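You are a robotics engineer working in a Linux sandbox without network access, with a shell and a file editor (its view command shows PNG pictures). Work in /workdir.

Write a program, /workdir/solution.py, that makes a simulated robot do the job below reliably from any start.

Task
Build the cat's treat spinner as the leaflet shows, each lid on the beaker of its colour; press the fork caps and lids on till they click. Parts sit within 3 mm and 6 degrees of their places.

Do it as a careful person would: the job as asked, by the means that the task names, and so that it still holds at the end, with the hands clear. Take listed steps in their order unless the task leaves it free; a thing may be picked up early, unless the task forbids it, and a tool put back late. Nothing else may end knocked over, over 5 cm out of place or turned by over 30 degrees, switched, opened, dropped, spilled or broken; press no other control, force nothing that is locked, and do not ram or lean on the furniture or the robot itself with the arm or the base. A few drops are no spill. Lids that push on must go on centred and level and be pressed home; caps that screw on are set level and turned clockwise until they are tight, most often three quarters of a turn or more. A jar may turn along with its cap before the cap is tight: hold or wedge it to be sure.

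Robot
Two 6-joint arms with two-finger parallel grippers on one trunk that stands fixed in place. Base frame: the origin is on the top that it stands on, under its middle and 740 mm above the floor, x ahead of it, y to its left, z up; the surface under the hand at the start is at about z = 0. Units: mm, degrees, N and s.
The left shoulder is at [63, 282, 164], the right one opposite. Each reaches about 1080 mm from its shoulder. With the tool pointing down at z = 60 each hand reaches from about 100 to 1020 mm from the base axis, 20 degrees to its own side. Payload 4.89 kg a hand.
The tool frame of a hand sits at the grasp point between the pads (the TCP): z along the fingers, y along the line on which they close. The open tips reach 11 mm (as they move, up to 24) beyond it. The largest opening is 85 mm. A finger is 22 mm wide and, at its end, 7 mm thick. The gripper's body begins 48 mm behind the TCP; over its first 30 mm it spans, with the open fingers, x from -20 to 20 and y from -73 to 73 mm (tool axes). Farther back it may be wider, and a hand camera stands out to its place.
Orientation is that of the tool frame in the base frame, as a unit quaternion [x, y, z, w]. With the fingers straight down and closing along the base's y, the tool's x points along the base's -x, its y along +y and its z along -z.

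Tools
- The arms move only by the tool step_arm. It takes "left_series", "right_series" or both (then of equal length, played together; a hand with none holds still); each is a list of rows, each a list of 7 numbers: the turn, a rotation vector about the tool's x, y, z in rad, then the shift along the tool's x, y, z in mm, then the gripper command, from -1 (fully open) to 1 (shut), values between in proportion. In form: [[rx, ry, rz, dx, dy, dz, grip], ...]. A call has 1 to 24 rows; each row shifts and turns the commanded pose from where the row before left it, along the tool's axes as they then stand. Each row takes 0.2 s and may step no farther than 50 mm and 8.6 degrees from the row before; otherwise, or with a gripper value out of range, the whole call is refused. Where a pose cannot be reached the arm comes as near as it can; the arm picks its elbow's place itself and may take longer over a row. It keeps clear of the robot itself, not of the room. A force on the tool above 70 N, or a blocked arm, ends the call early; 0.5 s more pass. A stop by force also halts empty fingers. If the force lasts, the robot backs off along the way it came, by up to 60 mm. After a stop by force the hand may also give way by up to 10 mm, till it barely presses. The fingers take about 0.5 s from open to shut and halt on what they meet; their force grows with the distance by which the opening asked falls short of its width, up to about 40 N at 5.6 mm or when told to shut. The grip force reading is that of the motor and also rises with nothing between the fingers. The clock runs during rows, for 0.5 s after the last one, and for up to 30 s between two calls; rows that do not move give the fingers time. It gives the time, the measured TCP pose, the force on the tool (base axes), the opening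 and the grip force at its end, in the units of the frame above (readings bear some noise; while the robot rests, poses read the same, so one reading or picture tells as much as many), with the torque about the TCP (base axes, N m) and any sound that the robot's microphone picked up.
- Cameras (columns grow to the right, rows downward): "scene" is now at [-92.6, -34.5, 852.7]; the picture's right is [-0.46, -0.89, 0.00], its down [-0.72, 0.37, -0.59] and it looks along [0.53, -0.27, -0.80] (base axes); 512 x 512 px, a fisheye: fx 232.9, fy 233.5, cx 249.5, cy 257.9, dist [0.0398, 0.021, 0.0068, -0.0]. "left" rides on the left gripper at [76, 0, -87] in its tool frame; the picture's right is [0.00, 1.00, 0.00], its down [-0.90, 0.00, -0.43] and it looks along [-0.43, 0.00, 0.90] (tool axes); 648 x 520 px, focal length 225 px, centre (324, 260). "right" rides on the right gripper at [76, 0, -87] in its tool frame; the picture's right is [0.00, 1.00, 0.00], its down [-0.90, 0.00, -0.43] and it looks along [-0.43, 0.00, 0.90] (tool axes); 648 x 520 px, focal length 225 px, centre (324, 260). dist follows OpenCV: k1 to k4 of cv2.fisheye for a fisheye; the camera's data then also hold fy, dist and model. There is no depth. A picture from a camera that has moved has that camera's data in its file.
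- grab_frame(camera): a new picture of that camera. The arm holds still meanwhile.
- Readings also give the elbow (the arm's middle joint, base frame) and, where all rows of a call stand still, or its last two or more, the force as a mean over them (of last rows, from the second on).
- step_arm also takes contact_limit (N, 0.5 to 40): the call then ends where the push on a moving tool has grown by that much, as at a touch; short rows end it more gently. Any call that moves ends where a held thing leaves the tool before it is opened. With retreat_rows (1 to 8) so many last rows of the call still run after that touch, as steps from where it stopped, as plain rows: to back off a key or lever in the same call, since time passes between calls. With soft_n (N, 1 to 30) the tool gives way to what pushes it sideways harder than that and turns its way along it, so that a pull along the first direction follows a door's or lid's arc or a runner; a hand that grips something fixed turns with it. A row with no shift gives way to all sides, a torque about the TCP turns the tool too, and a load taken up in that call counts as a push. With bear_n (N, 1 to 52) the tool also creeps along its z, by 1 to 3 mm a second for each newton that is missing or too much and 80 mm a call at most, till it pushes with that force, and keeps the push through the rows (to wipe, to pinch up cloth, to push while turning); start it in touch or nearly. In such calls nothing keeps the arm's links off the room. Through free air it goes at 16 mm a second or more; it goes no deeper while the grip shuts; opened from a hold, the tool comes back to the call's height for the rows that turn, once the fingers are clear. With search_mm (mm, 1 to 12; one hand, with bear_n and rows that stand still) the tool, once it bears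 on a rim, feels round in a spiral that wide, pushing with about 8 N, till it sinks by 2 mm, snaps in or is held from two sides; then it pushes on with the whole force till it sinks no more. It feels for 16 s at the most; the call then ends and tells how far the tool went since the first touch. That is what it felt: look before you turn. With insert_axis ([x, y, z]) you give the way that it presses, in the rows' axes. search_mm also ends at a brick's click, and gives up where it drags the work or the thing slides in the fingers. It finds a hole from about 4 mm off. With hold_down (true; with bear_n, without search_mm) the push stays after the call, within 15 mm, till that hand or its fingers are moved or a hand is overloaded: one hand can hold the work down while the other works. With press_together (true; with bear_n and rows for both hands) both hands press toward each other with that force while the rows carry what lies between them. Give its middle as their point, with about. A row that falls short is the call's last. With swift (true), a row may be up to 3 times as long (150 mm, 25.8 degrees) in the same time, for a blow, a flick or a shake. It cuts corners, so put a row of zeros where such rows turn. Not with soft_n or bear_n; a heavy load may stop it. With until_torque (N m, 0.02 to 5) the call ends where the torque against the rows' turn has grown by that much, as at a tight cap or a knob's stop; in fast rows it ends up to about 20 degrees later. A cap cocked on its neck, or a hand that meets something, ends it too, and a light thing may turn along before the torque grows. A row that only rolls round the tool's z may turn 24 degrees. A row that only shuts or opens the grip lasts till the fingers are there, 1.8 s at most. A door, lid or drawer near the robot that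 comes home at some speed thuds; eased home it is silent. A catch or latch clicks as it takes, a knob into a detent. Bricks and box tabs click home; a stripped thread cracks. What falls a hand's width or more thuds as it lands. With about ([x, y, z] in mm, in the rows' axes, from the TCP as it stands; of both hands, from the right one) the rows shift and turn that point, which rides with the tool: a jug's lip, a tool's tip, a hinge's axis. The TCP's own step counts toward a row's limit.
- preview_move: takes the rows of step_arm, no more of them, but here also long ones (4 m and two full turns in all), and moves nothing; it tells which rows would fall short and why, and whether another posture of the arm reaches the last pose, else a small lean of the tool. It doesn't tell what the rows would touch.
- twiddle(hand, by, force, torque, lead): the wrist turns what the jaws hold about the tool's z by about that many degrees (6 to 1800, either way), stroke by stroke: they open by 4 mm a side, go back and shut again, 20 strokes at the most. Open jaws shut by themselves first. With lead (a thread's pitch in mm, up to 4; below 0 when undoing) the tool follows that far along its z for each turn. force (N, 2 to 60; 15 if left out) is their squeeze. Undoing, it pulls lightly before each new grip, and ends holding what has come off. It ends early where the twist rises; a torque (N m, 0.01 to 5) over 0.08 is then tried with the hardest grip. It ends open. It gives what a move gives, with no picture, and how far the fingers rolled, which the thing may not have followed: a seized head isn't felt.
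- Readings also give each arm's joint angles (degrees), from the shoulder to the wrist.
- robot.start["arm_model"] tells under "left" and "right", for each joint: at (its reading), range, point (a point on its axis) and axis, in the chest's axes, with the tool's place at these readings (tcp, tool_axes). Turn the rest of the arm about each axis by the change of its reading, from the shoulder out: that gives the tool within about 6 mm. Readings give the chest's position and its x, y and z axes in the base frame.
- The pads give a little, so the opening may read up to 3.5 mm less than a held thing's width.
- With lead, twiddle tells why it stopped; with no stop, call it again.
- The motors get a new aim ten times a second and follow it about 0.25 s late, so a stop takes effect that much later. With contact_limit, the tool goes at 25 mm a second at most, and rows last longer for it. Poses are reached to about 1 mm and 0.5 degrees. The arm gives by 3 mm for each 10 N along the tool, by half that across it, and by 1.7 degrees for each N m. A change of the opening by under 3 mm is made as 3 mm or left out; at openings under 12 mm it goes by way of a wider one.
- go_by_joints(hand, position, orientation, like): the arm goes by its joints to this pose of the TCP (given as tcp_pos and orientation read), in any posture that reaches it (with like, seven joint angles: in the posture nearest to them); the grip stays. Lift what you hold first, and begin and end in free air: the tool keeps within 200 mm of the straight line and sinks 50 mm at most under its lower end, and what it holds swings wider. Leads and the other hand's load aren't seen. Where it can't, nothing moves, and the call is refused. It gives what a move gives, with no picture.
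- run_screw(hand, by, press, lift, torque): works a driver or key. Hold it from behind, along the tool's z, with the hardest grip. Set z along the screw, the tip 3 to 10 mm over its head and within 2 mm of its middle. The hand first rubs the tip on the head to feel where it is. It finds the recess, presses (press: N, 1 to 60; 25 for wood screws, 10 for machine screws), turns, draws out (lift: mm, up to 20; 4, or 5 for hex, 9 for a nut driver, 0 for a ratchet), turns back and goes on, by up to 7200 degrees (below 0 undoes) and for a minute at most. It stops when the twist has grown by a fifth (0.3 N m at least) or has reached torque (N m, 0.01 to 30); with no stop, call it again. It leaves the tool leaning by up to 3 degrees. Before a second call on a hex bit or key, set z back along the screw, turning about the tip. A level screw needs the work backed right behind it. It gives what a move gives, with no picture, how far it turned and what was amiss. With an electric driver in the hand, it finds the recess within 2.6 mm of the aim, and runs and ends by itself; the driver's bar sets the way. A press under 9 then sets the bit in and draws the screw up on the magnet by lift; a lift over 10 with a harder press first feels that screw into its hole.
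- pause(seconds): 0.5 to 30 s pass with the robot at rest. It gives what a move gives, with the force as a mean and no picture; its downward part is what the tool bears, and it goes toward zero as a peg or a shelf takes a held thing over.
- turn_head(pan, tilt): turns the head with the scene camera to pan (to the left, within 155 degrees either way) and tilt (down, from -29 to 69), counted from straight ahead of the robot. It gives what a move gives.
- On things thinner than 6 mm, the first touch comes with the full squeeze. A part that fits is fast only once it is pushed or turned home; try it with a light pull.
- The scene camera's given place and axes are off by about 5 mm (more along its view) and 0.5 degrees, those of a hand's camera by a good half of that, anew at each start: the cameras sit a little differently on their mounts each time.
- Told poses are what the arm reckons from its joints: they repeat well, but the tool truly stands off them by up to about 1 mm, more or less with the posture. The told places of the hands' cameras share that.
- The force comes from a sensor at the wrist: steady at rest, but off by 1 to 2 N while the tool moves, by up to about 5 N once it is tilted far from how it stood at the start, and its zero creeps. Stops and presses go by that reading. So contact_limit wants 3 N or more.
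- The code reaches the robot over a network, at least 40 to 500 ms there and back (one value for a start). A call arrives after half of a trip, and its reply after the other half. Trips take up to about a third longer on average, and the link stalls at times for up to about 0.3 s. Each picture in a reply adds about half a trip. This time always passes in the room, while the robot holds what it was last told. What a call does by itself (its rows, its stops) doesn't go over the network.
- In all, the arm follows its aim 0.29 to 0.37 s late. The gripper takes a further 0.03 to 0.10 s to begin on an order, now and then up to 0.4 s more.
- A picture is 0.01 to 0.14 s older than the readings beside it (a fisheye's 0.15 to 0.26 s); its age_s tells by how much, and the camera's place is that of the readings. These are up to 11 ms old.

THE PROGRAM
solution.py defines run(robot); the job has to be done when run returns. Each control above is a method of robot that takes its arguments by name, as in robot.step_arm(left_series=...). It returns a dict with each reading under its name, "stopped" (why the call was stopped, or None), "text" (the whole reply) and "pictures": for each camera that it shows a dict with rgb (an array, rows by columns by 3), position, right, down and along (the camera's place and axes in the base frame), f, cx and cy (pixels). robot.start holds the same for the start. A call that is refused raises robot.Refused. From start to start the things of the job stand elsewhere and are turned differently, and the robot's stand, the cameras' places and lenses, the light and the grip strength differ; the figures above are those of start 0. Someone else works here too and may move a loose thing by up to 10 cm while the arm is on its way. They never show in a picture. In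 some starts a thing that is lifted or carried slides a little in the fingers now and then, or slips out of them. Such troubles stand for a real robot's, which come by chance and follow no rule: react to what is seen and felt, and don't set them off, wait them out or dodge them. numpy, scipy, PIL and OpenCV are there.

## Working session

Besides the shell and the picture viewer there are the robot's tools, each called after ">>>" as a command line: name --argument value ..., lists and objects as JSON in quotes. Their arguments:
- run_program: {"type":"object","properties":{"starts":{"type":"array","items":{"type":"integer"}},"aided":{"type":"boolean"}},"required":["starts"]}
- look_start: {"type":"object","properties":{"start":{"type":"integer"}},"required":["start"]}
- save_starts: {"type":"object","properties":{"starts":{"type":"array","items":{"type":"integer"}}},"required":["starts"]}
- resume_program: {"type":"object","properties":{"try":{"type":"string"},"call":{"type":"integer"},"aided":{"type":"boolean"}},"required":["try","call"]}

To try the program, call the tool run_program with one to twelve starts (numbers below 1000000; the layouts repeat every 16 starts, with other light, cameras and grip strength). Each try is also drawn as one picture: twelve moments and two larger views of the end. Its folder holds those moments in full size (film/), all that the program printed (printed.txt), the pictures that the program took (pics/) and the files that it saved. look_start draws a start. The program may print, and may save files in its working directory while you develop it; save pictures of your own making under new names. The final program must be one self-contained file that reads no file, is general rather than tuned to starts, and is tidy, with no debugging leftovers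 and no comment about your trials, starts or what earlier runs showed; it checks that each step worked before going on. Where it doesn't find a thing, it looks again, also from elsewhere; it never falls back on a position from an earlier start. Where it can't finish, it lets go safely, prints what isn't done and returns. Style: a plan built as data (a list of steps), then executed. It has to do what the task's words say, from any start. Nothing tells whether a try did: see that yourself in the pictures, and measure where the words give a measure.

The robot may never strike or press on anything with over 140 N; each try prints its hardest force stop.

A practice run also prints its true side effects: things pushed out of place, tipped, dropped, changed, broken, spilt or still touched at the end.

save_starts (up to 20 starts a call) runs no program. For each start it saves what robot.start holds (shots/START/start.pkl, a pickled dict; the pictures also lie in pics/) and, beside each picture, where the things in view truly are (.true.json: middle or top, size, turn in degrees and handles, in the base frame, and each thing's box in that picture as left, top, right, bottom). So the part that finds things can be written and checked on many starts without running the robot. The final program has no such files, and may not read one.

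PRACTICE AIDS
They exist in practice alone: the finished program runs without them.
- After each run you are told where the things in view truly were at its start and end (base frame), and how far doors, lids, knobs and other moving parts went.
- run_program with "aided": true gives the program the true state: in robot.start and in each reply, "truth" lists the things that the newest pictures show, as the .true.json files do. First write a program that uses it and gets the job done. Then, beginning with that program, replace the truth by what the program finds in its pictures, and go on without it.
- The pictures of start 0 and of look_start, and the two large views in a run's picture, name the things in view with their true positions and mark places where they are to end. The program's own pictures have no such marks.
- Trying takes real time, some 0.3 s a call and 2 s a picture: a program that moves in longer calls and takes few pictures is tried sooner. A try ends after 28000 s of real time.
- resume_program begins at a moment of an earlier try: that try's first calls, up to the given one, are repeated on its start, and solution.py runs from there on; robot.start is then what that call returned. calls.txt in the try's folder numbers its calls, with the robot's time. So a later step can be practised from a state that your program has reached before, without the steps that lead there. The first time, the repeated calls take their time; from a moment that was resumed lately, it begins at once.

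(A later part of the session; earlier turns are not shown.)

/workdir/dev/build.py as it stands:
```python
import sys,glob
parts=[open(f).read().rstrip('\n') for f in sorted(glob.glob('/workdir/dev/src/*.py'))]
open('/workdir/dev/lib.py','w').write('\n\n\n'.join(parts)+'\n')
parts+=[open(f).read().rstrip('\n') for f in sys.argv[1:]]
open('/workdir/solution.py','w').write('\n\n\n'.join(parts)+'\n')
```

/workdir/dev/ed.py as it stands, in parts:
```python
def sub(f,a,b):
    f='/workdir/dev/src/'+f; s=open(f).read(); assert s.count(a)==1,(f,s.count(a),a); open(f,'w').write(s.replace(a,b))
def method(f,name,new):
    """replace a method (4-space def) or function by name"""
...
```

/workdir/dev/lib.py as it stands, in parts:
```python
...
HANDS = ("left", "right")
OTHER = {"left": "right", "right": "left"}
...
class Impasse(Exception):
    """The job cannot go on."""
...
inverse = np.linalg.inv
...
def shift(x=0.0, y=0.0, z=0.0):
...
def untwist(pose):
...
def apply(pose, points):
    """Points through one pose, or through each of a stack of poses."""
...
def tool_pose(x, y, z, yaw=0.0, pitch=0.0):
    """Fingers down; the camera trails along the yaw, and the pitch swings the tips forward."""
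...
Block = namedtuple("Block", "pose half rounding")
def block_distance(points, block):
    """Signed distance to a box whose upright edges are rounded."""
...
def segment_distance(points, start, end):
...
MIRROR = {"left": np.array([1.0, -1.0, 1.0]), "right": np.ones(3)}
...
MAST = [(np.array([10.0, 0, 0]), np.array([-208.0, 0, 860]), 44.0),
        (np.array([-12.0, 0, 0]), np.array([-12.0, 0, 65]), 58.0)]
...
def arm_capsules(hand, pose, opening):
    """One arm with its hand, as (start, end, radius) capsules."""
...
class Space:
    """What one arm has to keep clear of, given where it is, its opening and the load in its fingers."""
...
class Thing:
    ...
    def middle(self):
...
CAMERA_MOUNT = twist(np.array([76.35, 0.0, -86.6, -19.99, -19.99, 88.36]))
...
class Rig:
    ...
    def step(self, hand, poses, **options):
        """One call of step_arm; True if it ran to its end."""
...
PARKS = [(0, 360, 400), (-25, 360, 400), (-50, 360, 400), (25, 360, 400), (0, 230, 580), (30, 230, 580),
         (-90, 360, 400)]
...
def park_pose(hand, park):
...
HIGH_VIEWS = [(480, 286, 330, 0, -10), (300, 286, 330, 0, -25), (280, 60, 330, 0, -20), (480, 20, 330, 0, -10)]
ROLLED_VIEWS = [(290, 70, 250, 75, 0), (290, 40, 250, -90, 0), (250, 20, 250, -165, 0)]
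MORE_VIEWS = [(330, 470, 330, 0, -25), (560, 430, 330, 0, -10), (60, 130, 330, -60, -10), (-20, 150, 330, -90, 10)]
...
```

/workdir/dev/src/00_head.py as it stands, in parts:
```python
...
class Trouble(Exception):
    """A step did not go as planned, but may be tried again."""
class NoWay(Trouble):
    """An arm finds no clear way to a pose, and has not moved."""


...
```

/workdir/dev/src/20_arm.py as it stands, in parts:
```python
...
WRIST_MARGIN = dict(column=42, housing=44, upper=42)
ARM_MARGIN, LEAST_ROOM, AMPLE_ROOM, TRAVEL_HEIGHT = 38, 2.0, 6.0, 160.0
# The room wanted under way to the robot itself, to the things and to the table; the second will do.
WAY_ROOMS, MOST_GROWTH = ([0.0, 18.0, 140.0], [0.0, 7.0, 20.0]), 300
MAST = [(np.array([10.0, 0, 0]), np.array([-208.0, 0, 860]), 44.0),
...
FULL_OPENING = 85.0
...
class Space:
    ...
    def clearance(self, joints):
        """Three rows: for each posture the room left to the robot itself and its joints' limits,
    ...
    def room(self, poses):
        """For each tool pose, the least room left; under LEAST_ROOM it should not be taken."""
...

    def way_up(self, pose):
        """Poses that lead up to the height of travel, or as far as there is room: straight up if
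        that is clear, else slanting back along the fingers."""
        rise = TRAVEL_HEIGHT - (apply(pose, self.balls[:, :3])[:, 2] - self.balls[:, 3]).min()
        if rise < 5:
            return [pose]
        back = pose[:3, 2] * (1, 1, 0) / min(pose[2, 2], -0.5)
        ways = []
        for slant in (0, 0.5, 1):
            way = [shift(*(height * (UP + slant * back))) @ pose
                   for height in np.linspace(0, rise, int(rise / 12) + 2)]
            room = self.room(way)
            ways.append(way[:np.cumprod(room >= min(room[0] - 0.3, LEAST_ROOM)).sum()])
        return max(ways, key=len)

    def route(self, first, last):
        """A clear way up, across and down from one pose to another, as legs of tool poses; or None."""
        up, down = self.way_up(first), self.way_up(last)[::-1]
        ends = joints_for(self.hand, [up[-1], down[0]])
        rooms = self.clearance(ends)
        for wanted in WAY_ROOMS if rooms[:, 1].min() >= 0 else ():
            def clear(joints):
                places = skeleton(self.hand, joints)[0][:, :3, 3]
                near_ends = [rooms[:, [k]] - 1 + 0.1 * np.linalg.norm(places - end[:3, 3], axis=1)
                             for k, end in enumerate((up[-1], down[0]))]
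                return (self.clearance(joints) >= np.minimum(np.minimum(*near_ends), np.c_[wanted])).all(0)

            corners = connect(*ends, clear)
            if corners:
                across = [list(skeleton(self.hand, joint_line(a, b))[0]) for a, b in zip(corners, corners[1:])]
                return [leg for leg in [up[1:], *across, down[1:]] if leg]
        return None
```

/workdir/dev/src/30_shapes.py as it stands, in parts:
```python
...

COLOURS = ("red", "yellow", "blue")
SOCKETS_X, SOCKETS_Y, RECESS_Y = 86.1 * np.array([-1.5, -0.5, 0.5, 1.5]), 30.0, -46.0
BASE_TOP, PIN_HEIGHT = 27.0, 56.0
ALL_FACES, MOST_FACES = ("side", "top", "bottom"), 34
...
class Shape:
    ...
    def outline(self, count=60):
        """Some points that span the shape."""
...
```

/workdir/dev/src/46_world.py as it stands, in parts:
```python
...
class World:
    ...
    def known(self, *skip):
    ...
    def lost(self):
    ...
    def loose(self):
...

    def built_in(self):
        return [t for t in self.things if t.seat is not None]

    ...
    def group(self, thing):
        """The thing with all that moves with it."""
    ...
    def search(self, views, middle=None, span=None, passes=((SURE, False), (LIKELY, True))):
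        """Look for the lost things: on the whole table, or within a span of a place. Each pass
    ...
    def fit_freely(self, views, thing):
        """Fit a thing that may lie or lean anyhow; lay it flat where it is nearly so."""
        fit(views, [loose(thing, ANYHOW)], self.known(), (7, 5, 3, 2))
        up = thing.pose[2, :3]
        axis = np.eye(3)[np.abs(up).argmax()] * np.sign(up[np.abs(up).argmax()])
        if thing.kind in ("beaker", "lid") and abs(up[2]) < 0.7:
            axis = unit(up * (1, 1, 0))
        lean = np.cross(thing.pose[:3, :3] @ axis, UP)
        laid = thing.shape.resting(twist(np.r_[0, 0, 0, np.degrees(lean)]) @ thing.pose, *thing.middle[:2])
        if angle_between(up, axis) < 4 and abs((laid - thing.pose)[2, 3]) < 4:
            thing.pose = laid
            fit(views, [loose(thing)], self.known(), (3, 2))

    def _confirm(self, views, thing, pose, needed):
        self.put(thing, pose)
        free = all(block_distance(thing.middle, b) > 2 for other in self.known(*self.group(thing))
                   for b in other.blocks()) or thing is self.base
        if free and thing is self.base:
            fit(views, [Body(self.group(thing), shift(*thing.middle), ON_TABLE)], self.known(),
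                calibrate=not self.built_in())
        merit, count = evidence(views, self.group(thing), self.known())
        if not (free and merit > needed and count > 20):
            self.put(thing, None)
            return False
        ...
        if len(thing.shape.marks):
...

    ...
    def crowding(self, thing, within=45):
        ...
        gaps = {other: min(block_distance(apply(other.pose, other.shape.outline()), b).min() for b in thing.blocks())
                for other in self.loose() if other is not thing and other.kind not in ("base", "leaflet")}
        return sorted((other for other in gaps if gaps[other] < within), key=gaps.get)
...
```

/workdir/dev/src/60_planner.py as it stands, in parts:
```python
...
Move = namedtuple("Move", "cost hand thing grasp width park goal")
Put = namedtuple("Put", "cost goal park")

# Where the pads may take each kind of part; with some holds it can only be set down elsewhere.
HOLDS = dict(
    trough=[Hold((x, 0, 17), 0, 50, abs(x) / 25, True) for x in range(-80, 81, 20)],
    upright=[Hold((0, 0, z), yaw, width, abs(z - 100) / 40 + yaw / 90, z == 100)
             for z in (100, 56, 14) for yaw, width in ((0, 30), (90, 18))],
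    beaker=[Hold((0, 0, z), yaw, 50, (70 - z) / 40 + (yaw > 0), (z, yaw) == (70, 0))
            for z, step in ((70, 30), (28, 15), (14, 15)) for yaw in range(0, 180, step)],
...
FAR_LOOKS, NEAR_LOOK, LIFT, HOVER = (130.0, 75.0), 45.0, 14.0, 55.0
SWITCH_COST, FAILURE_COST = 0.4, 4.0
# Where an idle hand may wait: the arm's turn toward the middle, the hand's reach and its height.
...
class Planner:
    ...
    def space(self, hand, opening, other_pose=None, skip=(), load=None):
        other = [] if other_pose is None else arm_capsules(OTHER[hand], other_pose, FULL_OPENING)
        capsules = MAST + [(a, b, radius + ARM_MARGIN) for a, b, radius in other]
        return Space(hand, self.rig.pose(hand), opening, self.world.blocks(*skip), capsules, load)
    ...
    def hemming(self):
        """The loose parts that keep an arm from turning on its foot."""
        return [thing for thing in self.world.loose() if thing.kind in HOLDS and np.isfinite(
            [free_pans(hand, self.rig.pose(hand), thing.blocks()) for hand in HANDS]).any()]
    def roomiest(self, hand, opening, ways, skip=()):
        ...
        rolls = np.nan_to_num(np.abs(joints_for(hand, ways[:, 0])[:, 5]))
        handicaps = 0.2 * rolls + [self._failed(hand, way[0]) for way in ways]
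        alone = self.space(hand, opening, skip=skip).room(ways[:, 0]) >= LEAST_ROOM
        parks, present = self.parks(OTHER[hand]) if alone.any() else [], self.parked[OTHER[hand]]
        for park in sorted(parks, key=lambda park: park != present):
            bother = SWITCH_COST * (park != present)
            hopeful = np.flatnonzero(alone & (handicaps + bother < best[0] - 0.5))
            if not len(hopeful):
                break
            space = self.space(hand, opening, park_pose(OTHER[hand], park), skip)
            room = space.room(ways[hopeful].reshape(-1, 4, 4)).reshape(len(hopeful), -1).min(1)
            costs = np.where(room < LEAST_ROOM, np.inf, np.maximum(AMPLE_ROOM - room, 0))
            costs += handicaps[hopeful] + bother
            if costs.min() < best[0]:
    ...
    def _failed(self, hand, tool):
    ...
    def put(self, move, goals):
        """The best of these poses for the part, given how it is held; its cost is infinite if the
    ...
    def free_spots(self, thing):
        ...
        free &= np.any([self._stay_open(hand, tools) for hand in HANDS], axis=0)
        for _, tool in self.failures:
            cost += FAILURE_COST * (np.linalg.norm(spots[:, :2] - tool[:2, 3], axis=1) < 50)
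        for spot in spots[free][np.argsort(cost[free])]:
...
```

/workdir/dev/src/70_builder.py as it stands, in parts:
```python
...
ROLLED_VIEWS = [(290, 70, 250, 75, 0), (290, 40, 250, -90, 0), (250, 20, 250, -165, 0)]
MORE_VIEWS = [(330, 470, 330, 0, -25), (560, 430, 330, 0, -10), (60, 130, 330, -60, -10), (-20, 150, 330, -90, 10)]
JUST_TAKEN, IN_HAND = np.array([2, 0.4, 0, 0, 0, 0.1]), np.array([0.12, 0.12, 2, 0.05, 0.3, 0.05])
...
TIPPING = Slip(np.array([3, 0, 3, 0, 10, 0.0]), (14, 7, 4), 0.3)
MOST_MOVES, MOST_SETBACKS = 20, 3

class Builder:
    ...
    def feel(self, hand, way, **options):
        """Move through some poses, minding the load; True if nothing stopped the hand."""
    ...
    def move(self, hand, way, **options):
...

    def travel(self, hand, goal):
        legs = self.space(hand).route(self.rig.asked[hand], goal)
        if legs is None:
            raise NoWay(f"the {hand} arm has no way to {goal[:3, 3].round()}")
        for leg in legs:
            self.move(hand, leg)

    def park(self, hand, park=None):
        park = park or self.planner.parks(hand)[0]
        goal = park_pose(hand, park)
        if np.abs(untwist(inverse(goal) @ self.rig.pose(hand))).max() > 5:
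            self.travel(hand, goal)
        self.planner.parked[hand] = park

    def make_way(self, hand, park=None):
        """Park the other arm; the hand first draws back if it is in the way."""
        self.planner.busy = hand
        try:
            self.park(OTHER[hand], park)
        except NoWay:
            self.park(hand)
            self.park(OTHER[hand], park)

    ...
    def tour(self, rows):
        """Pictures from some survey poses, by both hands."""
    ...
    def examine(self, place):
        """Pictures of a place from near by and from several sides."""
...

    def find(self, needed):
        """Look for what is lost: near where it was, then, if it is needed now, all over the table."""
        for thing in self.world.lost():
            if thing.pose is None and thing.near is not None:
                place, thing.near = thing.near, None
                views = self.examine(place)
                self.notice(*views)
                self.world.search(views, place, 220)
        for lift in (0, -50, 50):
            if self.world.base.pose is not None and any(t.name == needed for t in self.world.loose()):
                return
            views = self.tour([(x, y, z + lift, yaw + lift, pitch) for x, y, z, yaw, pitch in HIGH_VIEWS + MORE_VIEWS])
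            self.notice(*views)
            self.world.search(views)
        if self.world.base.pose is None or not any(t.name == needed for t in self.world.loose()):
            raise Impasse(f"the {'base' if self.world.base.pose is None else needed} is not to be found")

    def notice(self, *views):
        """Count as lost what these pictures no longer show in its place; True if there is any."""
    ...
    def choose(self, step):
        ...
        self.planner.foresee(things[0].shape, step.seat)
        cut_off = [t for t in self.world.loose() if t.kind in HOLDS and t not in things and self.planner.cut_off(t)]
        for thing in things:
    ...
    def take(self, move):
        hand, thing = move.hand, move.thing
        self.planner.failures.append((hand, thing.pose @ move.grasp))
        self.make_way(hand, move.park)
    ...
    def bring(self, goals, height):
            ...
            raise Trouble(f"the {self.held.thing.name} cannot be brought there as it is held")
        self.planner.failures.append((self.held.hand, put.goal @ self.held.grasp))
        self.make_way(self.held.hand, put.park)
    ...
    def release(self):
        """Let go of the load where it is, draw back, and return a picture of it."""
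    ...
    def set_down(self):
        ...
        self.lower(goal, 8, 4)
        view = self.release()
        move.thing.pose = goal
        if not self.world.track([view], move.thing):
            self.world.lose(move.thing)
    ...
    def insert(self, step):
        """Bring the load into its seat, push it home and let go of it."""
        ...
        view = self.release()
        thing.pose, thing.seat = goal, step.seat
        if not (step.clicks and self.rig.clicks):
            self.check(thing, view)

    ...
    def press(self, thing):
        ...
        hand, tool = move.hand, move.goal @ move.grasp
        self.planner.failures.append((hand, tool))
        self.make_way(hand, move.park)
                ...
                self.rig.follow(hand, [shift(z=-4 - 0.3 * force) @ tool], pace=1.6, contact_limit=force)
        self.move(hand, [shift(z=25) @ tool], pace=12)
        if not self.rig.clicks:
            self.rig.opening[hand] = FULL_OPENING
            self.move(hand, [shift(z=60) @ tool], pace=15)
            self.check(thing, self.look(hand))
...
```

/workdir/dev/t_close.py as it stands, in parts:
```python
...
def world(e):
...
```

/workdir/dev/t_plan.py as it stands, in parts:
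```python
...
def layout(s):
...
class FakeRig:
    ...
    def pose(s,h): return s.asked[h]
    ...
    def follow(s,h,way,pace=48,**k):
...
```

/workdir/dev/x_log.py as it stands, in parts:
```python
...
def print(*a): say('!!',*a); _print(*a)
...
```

```bash
cd /workdir; grep -h -B3 -A3 "left the tool" runs/028_start*/trace.txt runs/020_start*/trace.txt runs/017_start2/trace.txt | cut -c1-210; grep -c "" runs/028_start*/printed.txt; cat runs/028_start*/printed.txt | grep -v "did not get to" | sort | uniq -c | sort -rn | head -30
```

```text
   sits yellow lid [0.0, 0.1, 2.7, -0.0, -0.2, -0.0] ev 0.92/36
   PRESS
    * 452 [('contact_limit', 40)] None snap F [-1.7, 0.8, 25.1] w 30.0 
    * 453 [] stopped in row 4 (left hand): the held thing left the tool; the commanded pose is now the measured one  F [-0.2, -0.5, 0.8] w 28.4 
!! yellow lid: the left arm did not get to [332. -46. 187.]
STEP blue lid call 453 pic 117 t=960
 take blue lid [453.1, -374.3, 8.0] right cost 0.6 tilt 0/0 park (0, 230, 580) 
--
   sits yellow lid [0.1, -0.2, -3.3, -0.3, 0.2, -0.0] ev 0.31/37
   PRESS
    * 439 [('contact_limit', 25)] None snap F [0.1, 0.9, 19.9] w 28.1 
    * 440 [] stopped in row 4 (left hand): the held thing left the tool; the commanded pose is now the measured one  F [0.3, 0.8, -0.5] w 30.4 
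!! yellow lid: the left arm did not get to [224.   5. 187.]
STEP blue lid call 440 pic 113 t=908
 take blue lid [415.6, -351.5, 8.0] left cost 0.1 tilt 0/0 park (30, 230, 580) 
--
 take upright [428.9, 94.0, 56.5] right cost 0.7 tilt 0/0 park (0, 230, 580) 
   ref  45 [0.6, 0.2, -0.1, 0.0, -0.0, -0.0] ev 0.45/64 ([-0.6, -1.0, -0.5], -0.0, 0.4, 0)
   took: moved [-0.7, 0.9] w 30.1
    * 147 [] stopped in row 7 (right hand): the held thing left the tool; the commanded pose is now the measured one thud F [0.0, 0.4, 0.2] w 0.0 
!! upright: the upright is not in the fingers
 examine [277.1, 37.0, 265.9] pic 46 call 147
 take upright [162.4, 207.4, 56.5] right cost 2.0 tilt 14/14 park (25, 360, 400) 
--
 take upright [374.4, 105.7, 15.0] left cost 6.4 tilt 44/45 park (0, 360, 400) 
   ref  58 [-0.0, 0.6, 0.0, 0.0, 0.0, 0.0] ev 0.10/24 ([0.7, 0.8, 0.1], -0.5, 89.9, 90)
   took: moved [0.9, 2.5] w 17.9
    * 196 [] stopped in row 4 (left hand): the held thing left the tool; the commanded pose is now the measured one  F [-2.3, -1.4, -2.7] w 0.0 
!! upright: the upright is not in the fingers
 examine [375.0, 108.4, 145.6] pic 59 call 196
 take upright [377.9, 108.2, 15.0] left cost 7.0 tilt 30/59 park (25, 360, 400) relay [380.0, 106.0, 0.0]
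--
 take blue beaker [430.2, -491.1, 40.0] left cost 2.8 tilt 30/29 park (0, 230, 580) 
   ref  58 [-0.7, -0.1, -0.1, 0.0, -0.0, 0.1] ev 0.85/74 ([0.6, -1.4, -0.0], 0.4, 0.2, 0)
   took: moved [-1.0, -1.1] w 50.0
    * 202 [] stopped in row 4 (left hand): the held thing left the tool; the commanded pose is now the measured one thud F [-0.8, 0.2, -0.7] w 1.5 
!! blue beaker: the blue beaker is not in the fingers
 examine [441.3, -450.9, 200.9] pic 59 call 202
 take blue beaker [283.3, -363.6, 25.6] left cost 11.8 tilt 2/89 park (0, 230, 580) relay [382.6, 142.0, 25.6]
--
 take trough [416.2, 146.0, 11.0] left cost 0.6 tilt 0/0 park (0, 360, 400) 
   ref  16 [-0.3, -0.0, -0.4, -0.0, 0.0, -0.0] ev 0.88/78 ([-0.6, 0.2, -0.0], -0.3, 0.1, 0)
   took: moved [-1.6, -1.6] w 50.0
    * 47 [] stopped in row 4 (left hand): the held thing left the tool; the commanded pose is now the measured one  F [0.6, -0.7, -0.2] w 0.0 
!! trough: the trough is not in the fingers
 examine [414.9, 144.7, 169.6] pic 17 call 47
 take trough [414.7, 158.3, 11.0] left cost 0.5 tilt 0/0 park (0, 360, 400) 
--
 take red beaker [346.8, -271.4, 40.0] left cost 0.6 tilt 0/0 park (-25, 360, 400) 
   ref  58 [-0.2, -0.1, -0.8, -0.0, 0.0, 0.2] ev 0.77/103 ([0.0, -0.8, -0.0], -0.3, 0.4, 0)
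   took: moved [-0.8, 0.2] w 50.0
    * 200 [] stopped in row 7 (left hand): the held thing left the tool; the commanded pose is now the measured one thud F [0.2, 0.2, -0.3] w 0.0 
!! red beaker: the red beaker is not in the fingers
 examine [393.0, -131.0, 206.3] pic 59 call 200
 take red beaker [373.6, -198.2, 40.0] right cost 0.6 tilt 0/0 park (0, 360, 400) 
runs/028_start1/printed.txt:4
runs/028_start13/printed.txt:1
runs/028_start14/printed.txt:1
runs/028_start15/printed.txt:6
runs/028_start4/printed.txt:1
runs/028_start5/printed.txt:4
runs/028_start6/printed.txt:21
runs/028_start7/printed.txt:4
      3 upright: things are not as they were round the upright
      2 yellow lid: things are not as they were round the yellow lid
      2 upright: the upright is not in the fingers
      2 cap: the cap stuck 5 mm above its seat
      2 blue beaker: things are not as they were round the blue beaker
      1 yellow lid: there is no room to take the yellow lid so
      1 yellow lid: the yellow lid stuck 11 mm above its seat
      1 trough: things are not as they were round the trough
      1 cap: things are not as they were round the cap
      1 cap: the cap stuck 7 mm above its seat
      1 blue beaker: the blue beaker is not in the fingers
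      1 Stopped: the cap could not be built in. Not built in: cap, red lid, yellow lid, blue lid.
      1 Stopped: the blue lid is not to be found. Not built in: blue lid, red lid, yellow lid.
```

```bash
cd /workdir; cat > /tmp/e1.py <<'EOF'
import sys; sys.path.insert(0,'/workdir/dev')
from ed import *
sub('20_arm.py','''ARM_MARGIN, LEAST_ROOM, AMPLE_ROOM, TRAVEL_HEIGHT = 38, 2.0, 6.0, 160.0
''','''# The room that it keeps to the other arm's foot, column and housing, and to the rest of that arm.
ARM_MARGINS = [36] * 3 + [64] * 11
LEAST_ROOM, AMPLE_ROOM, TRAVEL_HEIGHT = 2.0, 6.0, 160.0
''')
sub('60_planner.py','''[(a, b, radius + ARM_MARGIN) for a, b, radius in other]''','''[(a, b, radius + margin) for (a, b, radius), margin in zip(other, ARM_MARGINS)]''')
sub('20_arm.py','''# The room wanted under way to the robot itself, to the things and to the table; the second will do.
WAY_ROOMS, MOST_GROWTH = ([0.0, 18.0, 140.0], [0.0, 7.0, 20.0]), 300''','''# The room wanted under way to the things and to the table; the second will do.
WAY_ROOMS, MOST_GROWTH = ((18.0, 140.0), (7.0, 20.0)), 300''')
sub('20_arm.py','def way_up(self, pose):','def way_up(self, pose, spare):')
sub('20_arm.py','min(room[0] - 0.3, LEAST_ROOM)','min(room[0] - 0.3, LEAST_ROOM + spare / 2)')
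sub('20_arm.py','''    def route(self, first, last):
        """A clear way up, across and down from one pose to another, as legs of tool poses; or None."""
        up, down = self.way_up(first), self.way_up(last)[::-1]''','''    def route(self, first, last, spare=0):
        """A clear way up, across and down from one pose to another, as legs of tool poses; or None.
        It keeps some spare room to the robot itself."""
        up, down = self.way_up(first, spare), self.way_up(last, spare)[::-1]''')
sub('20_arm.py','''                return (self.clearance(joints) >= np.minimum(np.minimum(*near_ends), np.c_[wanted])).all(0)''',
'''                needed = np.minimum(np.minimum(*near_ends), np.c_[[spare, *wanted]])
                return (self.clearance(joints) >= needed).all(0)''')
method('70_builder.py','travel','''    def travel(self, hand, goal):
        """Go to a pose by a clear way; where the robot stops short, by one with more room."""
        for spare in SPARE_ROOMS:
            legs = self.space(hand).route(self.rig.asked[hand], goal, spare)
            if legs is None:
                break
            if all(self.advance(hand, leg) for leg in legs):
                return
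        raise NoWay(f"the {hand} arm has no way to {goal[:3, 3].round()}")

    def advance(self, hand, leg):
        """Go along one leg of a way. False if the arm is stopped; it then backs off as it came."""
        way = [self.rig.asked[hand]] + leg
        if self.feel(hand, leg):
            return True
        struck = self.rig.reply["stopped"]
        reached = np.argmin([np.linalg.norm(untwist(inverse(pose) @ self.rig.pose(hand))) for pose in way])
        self.feel(hand, way[:max(reached, 1)][:-4:-1], pace=20)
        if struck:
            raise Trouble(f"the {hand} arm met something on its way")
        return False
''')
sub('70_builder.py','MOST_MOVES, MOST_SETBACKS = 20, 3','SPARE_ROOMS, MOST_MOVES, MOST_SETBACKS = (0, 15, 30), 20, 3')
sub('00_head.py','"""An arm finds no clear way to a pose, and has not moved."""','"""An arm finds no clear way to a pose."""')
# failures know the other arm's place
sub('60_planner.py','''Put = namedtuple("Put", "cost goal park")
''','''Put = namedtuple("Put", "cost goal park")
Failure = namedtuple("Failure", "hand tool park")
''')
sub('60_planner.py','''        handicaps = 0.2 * rolls + [self._failed(hand, way[0]) for way in ways]
''','''        failed = [self._failed_parks(hand, way[0]) for way in ways]
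''')
sub('60_planner.py','''            bother = SWITCH_COST * (park != present)
            hopeful = np.flatnonzero(alone & (handicaps + bother < best[0] - 0.5))''','''            handicaps = (0.2 * rolls + SWITCH_COST * (park != present)
                         + [FAILURE_COST * (len(tried) + tried.count(park)) for tried in failed])
            hopeful = np.flatnonzero(alone & (handicaps < best[0] - 0.5))''')
sub('60_planner.py','''            if not len(hopeful):
                break
            space''','''            if not len(hopeful):
                continue
            space''')
sub('60_planner.py','costs += handicaps[hopeful] + bother','costs += handicaps[hopeful]')
method('60_planner.py','_failed','''    def _failed_parks(self, hand, tool):
        """The other arm's place in each failure that the hand has had with about this pose."""
        return [failure.park for failure in self.failures
                if failure.hand == hand and np.abs(untwist(inverse(failure.tool) @ tool)).max() < 12]
''')
sub('60_planner.py','SWITCH_COST, FAILURE_COST = 0.4, 4.0','SWITCH_COST, FAILURE_COST = 0.4, 2.0')
sub('60_planner.py','''        for _, tool in self.failures:
            cost += FAILURE_COST * (np.linalg.norm(spots[:, :2] - tool[:2, 3], axis=1) < 50)''','''        for failure in self.failures:
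            cost += 2 * FAILURE_COST * (np.linalg.norm(spots[:, :2] - failure.tool[:2, 3], axis=1) < 50)''')
sub('70_builder.py','self.planner.failures.append((hand, thing.pose @ move.grasp))','self.planner.failures.append(Failure(hand, thing.pose @ move.grasp, move.park))')
sub('70_builder.py','self.planner.failures.append((self.held.hand, put.goal @ self.held.grasp))','self.planner.failures.append(Failure(self.held.hand, put.goal @ self.held.grasp, put.park))')
sub('70_builder.py','self.planner.failures.append((hand, tool))','self.planner.failures.append(Failure(hand, tool, move.park))')
# press: draw back whatever the robot says about a held thing
sub('70_builder.py','''        self.move(hand, [shift(z=25) @ tool], pace=12)
        if not self.rig.clicks:
            self.rig.opening[hand] = FULL_OPENING
''','''        self.rig.opening[hand] = move.width + 4
        self.rig.follow(hand, [shift(z=25) @ tool], pace=12)
        if not self.rig.clicks:
            self.rig.opening[hand] = FULL_OPENING
''')
sub('70_builder.py','''        view = self.release()
        thing.pose, thing.seat = goal, step.seat
''','''        thing.pose, thing.seat = goal, step.seat
        view = self.release()
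''')
EOF
python3 /tmp/e1.py; python3 dev/build.py; cat dev/t_plan.py | head -90; cat dev/smoke.py
```

```text
"""offline: whole Builder logic with a kinematic fake rig and perfect sight. args: layouts; env MESS=seed scatters/tips things"""
from viz import *
import json,glob,os,lib
def layout(s):
    f=f'dev/world{s}.pkl'; W=World()
    if os.path.exists(f):
        D=pickle.load(open(f,'rb')); W.far,W.left=D[:2]
        for t,p in zip(W.things,D[2]): t.pose=p
    else:
        T={(x['name'],*x['centre']):x for c in ('scene','left','right') for x in json.load(open(f'shots/{s}/pics/000_{c}.true.json'))['things']}
        W.far,W.left=780,640
        for t in from_truth(T.values()): [x for x in W.things if x.name==t.name and x.pose is None][0].pose=t.pose
    if s==1:
        for t,p in zip(W.things,pickle.load(open('/tmp/w1.pkl','rb'))[0]): t.pose=p
    W.things=[t for t in W.things if t.pose is not None]; W.measured=True
    return W
class FakeRig:
    def __init__(s): s.asked={h:park_pose(h,PARKS[0]) for h in HANDS}; s.opening={h:85. for h in HANDS}; s.clicks=0; s.reply={'stopped':None}; s.rows=0; s.w=0
    def pose(s,h): return s.asked[h]
    def width(s,h): return s.w
    def follow(s,h,way,pace=48,**k):
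        s.rows+=len(Rig._paced([s.asked[h]]+list(way),pace))+3; p=way[-1]; s.asked[h]=frame(Rotation.from_matrix(p[:3,:3]).as_matrix(),p[:3,3]); return True
    def grip(s,h,o): s.opening[h]=o; return s.w
    def reachable(s,h,p): return True
class Sim(Builder):
    def __init__(s,W):
        s.rig=FakeRig(); s.world=W; s.planner=Planner(W,s.rig); s.held=None; s.out=[]; s.was={}
        W.track=W.sits=lambda *a:True; W.missed=lambda *a:[]
        def lose(t): s.was[t]=t.pose; World.lose(W,t)
        def search(*a):
            for t in W.lost(): t.pose=s.was[t]
        W.lose,W.search=lose,search
    def look(s,h,resting=None): return None
    def aim(s,v,step,spin): return s.world.base.pose@step.seat@spin
    def lower(s,goal,d,f): s.feel(s.held.hand,[goal@s.held.grasp]); s.rig.clicks=1; return 0
    def take(s,m):
        s.rig.w=m.width; tool=m.thing.pose@m.grasp
        s.out.append('%s%s%s'%(m.hand[0],int(angle_between(tool[:3,2],-UP)+.5) or '','R' if m.goal is not None else '')); Builder.take(s,m)
    def travel(s,h,g):
        t0=time.time(); Builder.travel(s,h,g)
        if time.time()-t0>2.5: s.out.append('(%.0fs)'%(time.time()-t0))
def mess(W,seed):
    rng=np.random.default_rng(seed); parts=[t for t in W.things if t.kind not in('base','leaflet')]
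    for t in rng.choice(parts,6,replace=False):
        for _ in range(50):
            a=rng.uniform(0,6.3); xy=t.middle[:2]+rng.uniform(30,100)*np.array([np.cos(a),np.sin(a)])
            rest=t.shape.rests[rng.integers(len(t.shape.rests))] if rng.random()<.5 and t.kind in os.environ.get('TIP','upright beaker cap') else np.eye(4)
            p=t.shape.resting(turn('z',rng.uniform(0,360))@rest,*xy); pts=apply(p,t.shape.outline())
            if min(block_distance(pts,b).min() for b in W.blocks(t))>8 and min(np.linalg.norm((pts-SHOULDER*MIRROR[h])[:,:2],axis=1).min() for h in HANDS)>95 and np.linalg.norm(pts[:,:2],axis=1).min()>80 and xy[0]>W.far-830 and free_gap(pts)>0:
                t.pose=p; break
def free_gap(pts): return min(np.linalg.norm(pts-skeleton(h,np.zeros((1,6)))[1]['housing'][1][0],axis=1).min()-60 for h in HANDS)
if __name__=='__main__':
  for s in map(int,sys.argv[1:]):
    W=layout(s)
    if 'MESS' in os.environ: mess(W,int(os.environ['MESS'])*100+s)
    B=Sim(W); t0=time.time(); lib.print=lambda *a:B.out.append('['+a[0].split(': ')[-1][:60]+']')
    try:
        for st in in_order(PLAN,W.base.pose):
            if not any(t.name==st.part for t in W.loose()): B.out.append('MISSING'); continue
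            B.out.append('| '+st.part[0]+st.part.split()[-1][:1]); B.build_in(st)
    except Impasse as e: B.out.append('IMPASSE '+str(e))
    B.finish(); print(s,'%.0fs'%(time.time()-t0),'rows',B.rig.rows,' '.join(B.out)[:900],flush=True)
"""replay logged pictures through look/fit_load/track to catch crashes"""
from rl import *
import lib
L=load(sys.argv[1] if len(sys.argv)>1 else '020_start0')
class R: pass
for e in L[14::5]:
    W,v,held=both(e); B=Builder.__new__(Builder); B.world=W; h=e['state']['held']
    if held:
        B.held=Move(0,h[0],held,h[2],h[3],None,None); B.fit_load(v,None); B.fit_load(v,held.pose)
    W.missed([v]); W.track([v],W.base)
print('smoke ok')
```

```bash
cd /workdir; cat > /tmp/e2.py <<'EOF'
import sys; sys.path.insert(0,'/workdir/dev')
from ed import *
sub('70_builder.py','''        self.rig.opening[hand] = move.width + 4
''','')
EOF
python3 /tmp/e2.py; python3 dev/build.py; cat dev/mess.sh; ls /tmp/w1.pkl; (timeout 560 python3 dev/t_plan.py 0 1 2 3 4 5 6 7 > /tmp/a.txt 2>&1 & timeout 560 python3 dev/t_plan.py 8 9 10 11 12 13 14 15 > /tmp/b.txt 2>&1; wait); cat /tmp/a.txt /tmp/b.txt | cut -c1-330
```

```text
# usage: mess.sh seed
cd /workdir; (for s in 0 1 2 3 4 5 6 15; do MESS=$1 timeout 70 python3 dev/t_plan.py $s || echo $s TIMEOUT; done > /tmp/a.txt 2>&1 & for s in 7 8 9 10 11 12 13 14; do MESS=$1 timeout 70 python3 dev/t_plan.py $s || echo $s TIMEOUT; done > /tmp/b.txt 2>&1; wait); cat /tmp/a.txt /tmp/b.txt | sed -E 's/\| [a-z]{2} [lr](15|30)? / /g; s/MISSING//g; s/rows [0-9]+//; s/ +/ /g' | cut -c1-260
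/tmp/w1.pkl
0 6s rows 1398 | tt l15 | uu l | uu l | uu l | uu l | rb l | yb r | bb r | cc r | cc r | cc l | cc l | rl l | yl l15 | bl l
1 7s rows 1543 | tt r22R r | uu r | uu r | uu r | uu r45 | rb r | yb r | bb r | cc r | cc r | cc r | cc r | rl r | yl l | bl l
2 12s rows 1557 | tt l | uu l | uu l | uu l | uu l | rb r | yb r30R r | bb r | cc r | cc r | cc l | cc l45 | rl l | yl l | bl l
3 6s rows 1408 | tt l | uu l | uu l | uu l30 | uu l | rb l | yb r | bb r | cc r | cc r | cc r | cc l | rl r | yl r | bl l15
4 9s rows 1645 | tt r | uu r | uu r | uu r | uu l | rb l | yb r | bb l30R l | cc l | cc l | cc l | cc l15 | rl l | yl l | bl r
5 6s rows 1481 | tt l15 | uu l | uu l | uu l15 | uu l | rb l | yb l | bb r | cc l | cc l | cc l | cc l30 | rl l | yl l15 | bl r
6 11s rows 1522 | tt l | uu l | uu l | uu l | uu l30 | rb l | yb l | bb l | cc l | cc l30 | cc l45 | cc r30 | rl r15 | yl l | bl r
7 18s rows 1573 | tt l | uu l | uu l | uu l | uu l15 | yb l | bb r30 | rb r | cc r | cc r | cc l | cc r15 (3s) (8s) | yl l30 | bl l15 | rl r
8 5s rows 1383 | tt l | uu l | uu l | uu l | uu l | rb r | yb r | bb r | cc r | cc r | cc l | cc l | rl r15 | yl r30 | bl r
9 7s rows 1452 | tt l | uu r | uu r | uu r | uu r | rb r | yb r | bb r | cc r | cc r | cc r | cc l | rl r30 | yl l | bl r
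10 4s rows 1215 | tt l | uu l | uu l | uu l | uu l | rb r | yb r | bb r | cc r | cc r | cc r | cc r | rl r15 | yl r MISSING
11 5s rows 1251 | tt r | uu l | uu l | uu l MISSING | rb r | yb r | bb r | cc r | cc r | cc r15 MISSING | rl r15 | yl r | bl r
12 7s rows 1406 | tt l | uu l | uu l | uu r15 | uu r30 | rb r | yb r | bb r | cc r | cc r | cc r | cc r | rl r | yl l | bl l
13 18s rows 1651 | tt l15R (7s) l15R l | uu l | uu l | uu l | uu l | rb l | yb l | bb l | cc l | cc l15 | cc l15 | cc r15R l | rl l | yl l | bl l
14 8s rows 1526 | tt l15R l | uu l | uu l | uu l | uu l | rb r30 | yb r | bb r | cc l | cc l | cc l | cc r | rl r | yl l15 | bl l
15 34s rows 1855 | tt r | uu r | uu r | uu r | uu l15 (6s) | bb lR (7s) r | rb r | yb r15R r15R (3s) r | cc r | cc r | cc r | cc l45 | bl r | rl r30 | yl r
```

```bash
cd /workdir; cat > /tmp/cov.py <<'EOF'
import sys; sys.path.insert(0,'/workdir/dev')
from t_plan import *
P=[]
for s in range(16):
    W=layout(s); P+=[(s,t.name,*t.middle[:2].round()) for t in W.things if t.kind not in('base','leaflet')]
A=np.array([p[2:] for p in P]); print(A.min(0),A.max(0))
print([p for p in P if abs(p[3])>560 or p[2]<40])
def cover(rows):
    xs=np.arange(-60,781,60); ys=np.arange(-740,741,60); G=np.dstack(np.broadcast_arrays(xs[:,None],ys[None],10.)); n=np.zeros(G.shape[:2],int)
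    for hand in HANDS:
        side=-MIRROR[hand][1]
        for x,y,z,yaw,pitch in rows:
            T=tool_pose(x,side*y,z,side*yaw,pitch); cam=T@CAMERA_MOUNT
            sp=Space(hand,park_pose(hand,PARKS[0]),85,[Block(shift(x=880),np.array([100,3000,3000]),0.)],MAST)
            if sp.room([T])[0]<2: print('unreach',hand,x,y); continue
            L=apply(inverse(cam),G); px=L[...,:2]/L[...,2:]*225+(324,260)
            ok=(L[...,2]>0)&(px[...,0]>10)&(px[...,0]<638)&(px[...,1]>10)&(px[...,1]<330)&(np.linalg.norm(L,axis=2)<650)
            for a,b,r in MAST+arm_capsules(hand,T,85)[:9]+arm_capsules(OTHER[hand],park_pose(OTHER[hand],PARKS[0]),85):
                for sh in np.linspace(0.05,1,30): ok&=segment_distance(cam[:3,3]+sh*(G-cam[:3,3]),a,b)>r
            n+=ok
    for x,row in list(zip(xs,n))[::-1]: print('%4d'%x,' '.join('%d'%min(v,9) for v in row[::-1]))
cover(HIGH_VIEWS+ROLLED_VIEWS); print(); cover(HIGH_VIEWS+MORE_VIEWS); print()
cover(HIGH_VIEWS+MORE_VIEWS+[(260,680,330,40,-20)])
EOF
cd /workdir; python3 /tmp/cov.py
```

```text
[ -64. -668.] [645. 582.]
[(3, 'red lid', np.float64(393.0), np.float64(-574.0)), (5, 'upright', np.float64(298.0), np.float64(564.0)), (6, 'red lid', np.float64(247.0), np.float64(-583.0)), (8, 'red lid', np.float64(145.0), np.float64(-604.0)), (8, 'blue lid', np.float64(336.0), np.float64(-563.0)), (11, 'upright', np.float64(512.0), np.float64(582.0)), (15, 'red lid', np.float64(-64.0), np.float64(-359.0)), (15, 'blue lid', np.float64(12.0), np.float64(-668.0)), (15, 'blue beaker', np.float64(159.0), np.float64(-665.0)), (15, 'cap', np.float64(36.0), np.float64(172.0))]
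 780 0 0 0 0 0 0 0 0 0 1 2 2 2 2 2 0 0 0 0 0 0 0 0 0 0
 720 0 0 0 0 0 0 0 0 0 2 2 4 4 3 2 0 0 0 0 0 0 0 0 0 0
 660 1 1 1 1 1 3 3 3 3 6 8 8 8 8 7 4 3 3 3 2 1 1 1 1 0
 600 1 1 1 1 2 3 3 3 5 8 8 8 8 8 8 5 3 3 3 3 1 1 1 1 1
 540 1 1 1 1 3 3 3 3 5 8 8 8 8 8 8 6 3 3 3 3 2 1 1 1 1
 480 1 1 1 1 3 3 3 4 6 9 9 9 8 9 9 8 4 3 3 3 2 1 1 1 1
 420 1 1 1 1 3 3 4 4 6 9 9 9 9 9 9 8 5 4 3 3 2 1 1 1 1
 360 2 2 2 3 5 7 8 9 9 9 9 9 9 9 9 9 9 8 8 5 4 2 2 2 2
 300 2 2 2 3 6 8 8 9 9 9 9 9 9 9 9 9 9 8 8 6 4 2 2 2 2
 240 2 2 2 3 5 8 8 9 9 9 9 9 9 9 9 9 9 8 8 6 4 2 2 2 2
 180 2 2 2 3 4 8 8 9 9 9 9 9 9 9 9 9 9 9 8 6 4 2 2 2 1
 120 1 1 1 2 0 0 6 6 7 9 9 9 9 9 9 7 6 6 0 0 2 1 1 1 1
  60 1 1 1 1 0 0 5 5 6 7 9 9 9 9 9 6 5 5 0 0 0 1 1 1 0
   0 0 1 1 0 0 0 3 4 5 7 8 0 0 6 7 5 4 3 0 0 0 0 1 1 0
 -60 0 1 0 0 0 1 3 3 3 5 6 1 0 5 6 4 3 4 2 1 0 0 1 0 0

 780 0 0 0 0 0 0 0 0 0 0 0 0 0 0 0 0 0 0 0 0 0 0 0 0 0
 720 1 1 1 1 1 1 1 1 1 1 1 1 1 1 1 1 1 1 1 1 1 1 1 1 1
 660 2 2 2 2 2 4 4 4 4 4 5 6 6 5 5 4 4 4 4 3 2 2 2 2 1
 600 2 2 2 2 3 4 4 4 4 5 5 6 6 5 5 4 4 4 4 4 2 2 2 2 2
 540 2 2 2 2 4 4 4 4 4 5 5 6 6 5 5 4 4 4 4 4 3 2 2 2 2
 480 2 2 2 2 4 4 5 5 5 7 5 6 6 5 7 6 5 5 5 4 3 2 2 2 2
 420 3 3 3 3 6 6 6 6 7 8 8 8 9 7 8 8 6 6 6 6 4 3 3 3 3
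 360 4 4 4 6 8 9 9 9 9 9 9 9 9 9 9 9 9 9 9 8 7 4 4 4 4
 300 4 4 5 6 8 9 9 9 9 9 9 9 9 9 9 9 9 9 9 8 7 5 4 4 4
 240 4 4 5 6 7 9 9 9 9 9 9 9 9 9 9 9 9 9 9 8 6 5 4 4 4
 180 3 3 3 5 5 8 8 9 9 9 9 9 9 9 9 9 9 9 8 6 5 4 3 3 2
 120 2 2 2 3 0 0 5 6 6 7 8 9 9 8 7 6 5 6 0 0 3 2 2 2 2
  60 2 2 2 2 0 0 4 5 6 6 8 8 8 8 7 6 6 5 0 0 1 2 2 2 1
   0 1 2 2 1 0 0 2 4 4 5 6 0 0 5 6 4 4 3 0 0 1 1 2 2 1
 -60 1 2 1 1 0 0 2 4 4 4 5 3 0 5 5 4 4 4 0 0 1 1 2 1 1

 780 0 0 0 0 0 0 0 0 0 0 0 0 0 0 0 0 0 0 0 0 0 0 0 0 0
 720 1 1 1 1 1 1 1 1 1 1 1 1 1 1 1 1 1 1 1 1 1 1 1 1 1
 660 2 2 2 2 2 4 4 4 4 4 5 6 6 5 5 4 4 4 4 3 2 2 2 2 1
 600 2 2 2 2 4 5 5 4 4 5 5 6 6 5 5 4 4 4 5 5 2 2 2 2 2
 540 2 2 2 3 5 5 5 5 4 5 5 6 6 5 5 4 4 5 5 5 4 2 2 2 2
 480 2 2 3 3 5 5 6 6 5 7 5 6 6 5 7 6 6 6 6 5 4 3 3 2 2
 420 4 4 4 4 7 7 7 7 8 8 8 8 9 7 8 8 7 7 7 7 5 4 4 4 3
 360 5 5 5 7 9 9 9 9 9 9 9 9 9 9 9 9 9 9 9 9 8 5 5 5 5
 300 5 5 6 7 9 9 9 9 9 9 9 9 9 9 9 9 9 9 9 9 8 6 5 5 5
 240 5 5 6 7 8 9 9 9 9 9 9 9 9 9 9 9 9 9 9 9 7 6 5 5 5
 180 4 4 4 6 6 9 9 9 9 9 9 9 9 9 9 9 9 9 9 7 6 5 4 4 3
 120 3 3 3 4 0 0 5 6 6 7 8 9 9 8 7 6 5 6 0 0 4 3 3 3 3
  60 3 3 3 3 0 0 4 5 6 6 8 8 8 8 7 6 6 5 0 0 2 3 3 3 2
   0 2 3 3 2 0 0 2 4 4 5 6 0 0 5 6 4 4 3 0 0 2 2 3 3 2
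 -60 2 3 2 2 1 1 2 4 4 4 5 3 0 5 5 4 4 4 0 1 2 2 3 2 2
```

```bash
cd /workdir; cat > /tmp/e3.py <<'EOF'
import sys; sys.path.insert(0,'/workdir/dev')
from ed import *
sub('70_builder.py','''MORE_VIEWS = [(330, 470, 330, 0, -25), (560, 430, 330, 0, -10), (60, 130, 330, -60, -10), (-20, 150, 330, -90, 10)]''',
'''MORE_VIEWS = [(560, 430, 330, 0, -10), (260, 680, 330, 40, -20), (330, 470, 330, 0, -25),
              (60, 130, 330, -60, -10), (-20, 150, 330, -90, 10)]''')
method('70_builder.py','find','''    def find(self, needed):
        """Look for what is lost: near where it was, then all over the table, and that again from
        other places if it is needed now."""
        strays = [thing for thing in self.world.lost() if thing.near is not None]
        for thing in strays:
            place, thing.near = thing.near, None
            if thing.pose is None:
                views = self.examine(place)
                self.notice(*views)
                self.world.search(views, place, 220)
        for change in (0, -50, 50):
            if self.world.missing(needed) or change == 0 and any(thing.pose is None for thing in strays):
                views = self.tour(np.add(HIGH_VIEWS + MORE_VIEWS, (0, 0, change, change, 0)))
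                self.notice(*views)
                self.world.search(views)
        if self.world.missing(needed):
            raise Impasse(f"the {self.world.missing(needed)} is not to be found")
''')
sub('46_world.py','''    def built_in(self):''','''    def missing(self, name):
        """The name of what is not at hand to build in such a part, if anything."""
        at_hand = [thing.name for thing in self.loose()]
        return next((wanted for wanted in ("base", name) if wanted not in at_hand), None)

    def built_in(self):''')
sub('46_world.py','''    def _confirm(self, views, thing, pose, needed):
        self.put(thing, pose)
        free = all(block_distance(thing.middle, b) > 2 for other in self.known(*self.group(thing))
                   for b in other.blocks()) or thing is self.base
        if free and thing is self.base:
''','''    def _can_rest(self, thing):
        """Whether a thing takes no other's place, and lies flat on the table or leans on something."""
        blocks, points = self.blocks(thing), apply(thing.pose, thing.shape.outline())
        up, lowest = np.abs(thing.pose[2, :3]), points[:, 2].min()
        level = up.max() > 0.99 or thing.kind in ROUND and up[2] < 0.3
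        leans = any(block_distance(points, block).min() < 6 for block in blocks)
        return (all(block_distance(thing.middle, block) > 2 for block in blocks)
                and lowest > -6 and (leans or level and lowest < 6))

    def _confirm(self, views, thing, pose, needed):
        self.put(thing, pose)
        if thing is self.base:
''')
sub('46_world.py','if not (free and merit > needed and count > 20):','if not (merit > needed and count > 20 and (thing.kind not in PARTS or self._can_rest(thing))):')
sub('46_world.py','if thing.kind in ("beaker", "lid") and abs(up[2]) < 0.7:','if thing.kind in ROUND and abs(up[2]) < 0.7:')
sub('46_world.py','other.kind not in ("base", "leaflet")','other.kind in PARTS')
sub('30_shapes.py','''COLOURS = ("red", "yellow", "blue")
''','''COLOURS = ("red", "yellow", "blue")
PARTS, ROUND = ("trough", "upright", "beaker", "cap", "lid"), ("beaker", "lid")
''')
sub('60_planner.py','if thing.kind in HOLDS and','if thing.kind in PARTS and')
sub('70_builder.py','if t.kind in HOLDS and','if t.kind in PARTS and')
EOF
python3 /tmp/e3.py; python3 dev/build.py; python3 dev/smoke.py; cat dev/t_surv.py | head -40
```

```text
smoke ok
"""replay the survey of traced runs offline"""
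from rl import *
from t_world import err
import resource
for run in sys.argv[1:]:
    L=[e for e in load(run) if e['name']=='survey']; T=list({(x['name'],*x['centre']):x for e in L for x in e['truth'] or []}.values())
    W=World(); t0=time.time(); V=[view(e,W) for e in L[:8]]; W.measure_table(V); W.search(V,passes=[(SURE,False)]); t1=time.time()
    V+=[view(e,W) for e in L[8:14]]; W.calibrate(V); W.search(V); W.calibrate(V)
    print(run,'%.0f+%.0fs'%(t1-t0,time.time()-t1),'MB',resource.getrusage(0).ru_maxrss>>10,' '.join('%s:%s(%.2f)'%(t.name[0]+t.kind[:2],err(t,T),evidence(V,[t],W.known())[0] if t.pose is not None else 0) for t in W.things),flush=True)
```

```bash
cd /workdir/dev; (timeout 560 python3 t_surv.py 028_start1 028_start4 028_start5 028_start6 > /tmp/a.txt 2>&1 & timeout 560 python3 t_surv.py 028_start7 028_start13 028_start14 028_start15 > /tmp/b.txt 2>&1; wait); cat /tmp/a.txt /tmp/b.txt | cut -c1-520
```

```text
028_start1 9+27s MB 306 bba:1.2/0(0.98) lle:(?)(0.28) ttr:2.3/0(0.79) rli:0.4/0(0.92) yli:2.0/0(0.82) bli:0.2/0(0.92) rbe:0.0/-1(0.79) ybe:0.3/0(0.70) bbe:0.8/0(0.67) uup:0.8/0(0.83) uup:0.5/0(0.87) uup:1.3/2/T79:80(0.86) uup:2.1/0/T89:90(0.70) cca:1.3/0(0.91) cca:0.8/0(0.86) cca:1.3/1(0.84) cca:1.6/0(0.85)
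028_start4 8+5s MB 346 bba:0.9/0(0.96) lle:3.3/0(0.75) ttr:0.2/-1(0.87) rli:0.5/0(0.90) yli:0.5/0(0.87) bli:0.5/0(0.86) rbe:0.9/-1(0.72) ybe:0.4/0(0.61) bbe:0.4/0(0.64) uup:0.5/1(0.77) uup:1.0/-1(0.76) uup:1.5/-1(0.71) uup:1.3/1(0.69) cca:1.0/0(0.91) cca:1.1/-1(0.75) cca:1.0/0(0.74) cca:0.9/0(0.65)
028_start5 9+21s MB 346 bba:1.0/0(0.96) lle:1.1/0(0.50) ttr:2.6/-1(0.78) rli:0.8/0(0.86) yli:0.5/0(0.76) bli:0.9/0(0.87) rbe:0.3/0(0.65) ybe:0.3/-1(0.69) bbe:0.8/1(0.58) uup:1.4/1(0.73) uup:1.7/0(0.74) uup:1.1/-2(0.64) uup:1.7/0(0.58) cca:1.1/1(0.89) cca:1.0/0(0.81) cca:1.3/-1(0.80) cca:1.7/-1(0.82)
028_start6 9+5s MB 346 bba:1.1/1(0.96) lle:1.1/0(0.73) ttr:0.4/0(0.83) rli:1.7/0(0.82) yli:1.2/0(0.84) bli:1.2/0(0.80) rbe:0.7/1(0.72) ybe:1.1/1(0.62) bbe:1.2/-1(0.64) uup:0.7/0(0.86) uup:0.8/1(0.82) uup:0.7/0(0.84) uup:0.5/0(0.71) cca:0.6/-1(0.87) cca:0.9/1(0.84) cca:1.0/0(0.84) cca:1.1/1(0.79)
028_start7 9+6s MB 299 bba:0.8/0(0.99) lle:(?)(0.88) ttr:0.3/0(0.87) rli:0.5/0(0.88) yli:0.6/0(0.83) bli:0.7/0(0.95) rbe:0.6/0(0.76) ybe:0.4/0(0.63) bbe:1.2/0(0.74) uup:0.9/0(0.77) uup:1.6/0(0.62) uup:1.5/0(0.71) uup:1.6/0(0.67) cca:0.6/0(0.82) cca:1.1/0(0.79) cca:1.7/0(0.77) cca:0.9/0(0.68)
028_start13 7+15s MB 341 bba:0.8/0(0.96) lle:(?)(0.62) ttr:0.9/-1(0.89) rli:0.6/0(0.89) yli:0.7/0(0.84) bli:0.8/0(0.88) rbe:0.8/0(0.75) ybe:0.5/0(0.63) bbe:0.4/-1(0.64) uup:0.9/-1(0.87) uup:1.4/1(0.80) uup:1.4/0(0.60) uup:0.9/-1(0.49) cca:1.4/0(0.92) cca:1.4/0(0.91) cca:1.6/0(0.91) cca:1.3/-1(0.87)
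028_start14 8+16s MB 341 bba:1.1/0(0.97) lle:(?)(0.63) ttr:0.7/0(0.90) rli:1.1/0(0.89) yli:1.5/0(0.89) bli:1.7/0(0.96) rbe:2.1/0(0.75) ybe:1.7/0(0.68) bbe:1.3/0(0.65) uup:0.9/0(0.77) uup:0.7/0(0.73) uup:0.9/0(0.82) uup:0.6/-2(0.46) cca:1.0/1(0.94) cca:1.0/0(0.91) cca:1.1/1(0.94) cca:0.8/0(0.78)
028_start15 7+18s MB 341 bba:1.3/-1(0.91) lle:(?)(0.59) ttr:1.6/0(0.81) rli:2.3/0(0.82) yli:2.2/0(0.75) bli:0.8/0(0.74) rbe:3.1/0(0.72) ybe:2.3/0(0.66) bbe:3.6/-2(0.59) uup:0.7/0(0.86) uup:1.0/1(0.80) uup:0.8/-1(0.75) uup:0.7/0(0.65) cca:0.7/0(0.91) cca:0.9/0(0.88) cca:1.4/-1(0.87) cca:0.8/-1(0.87)
```

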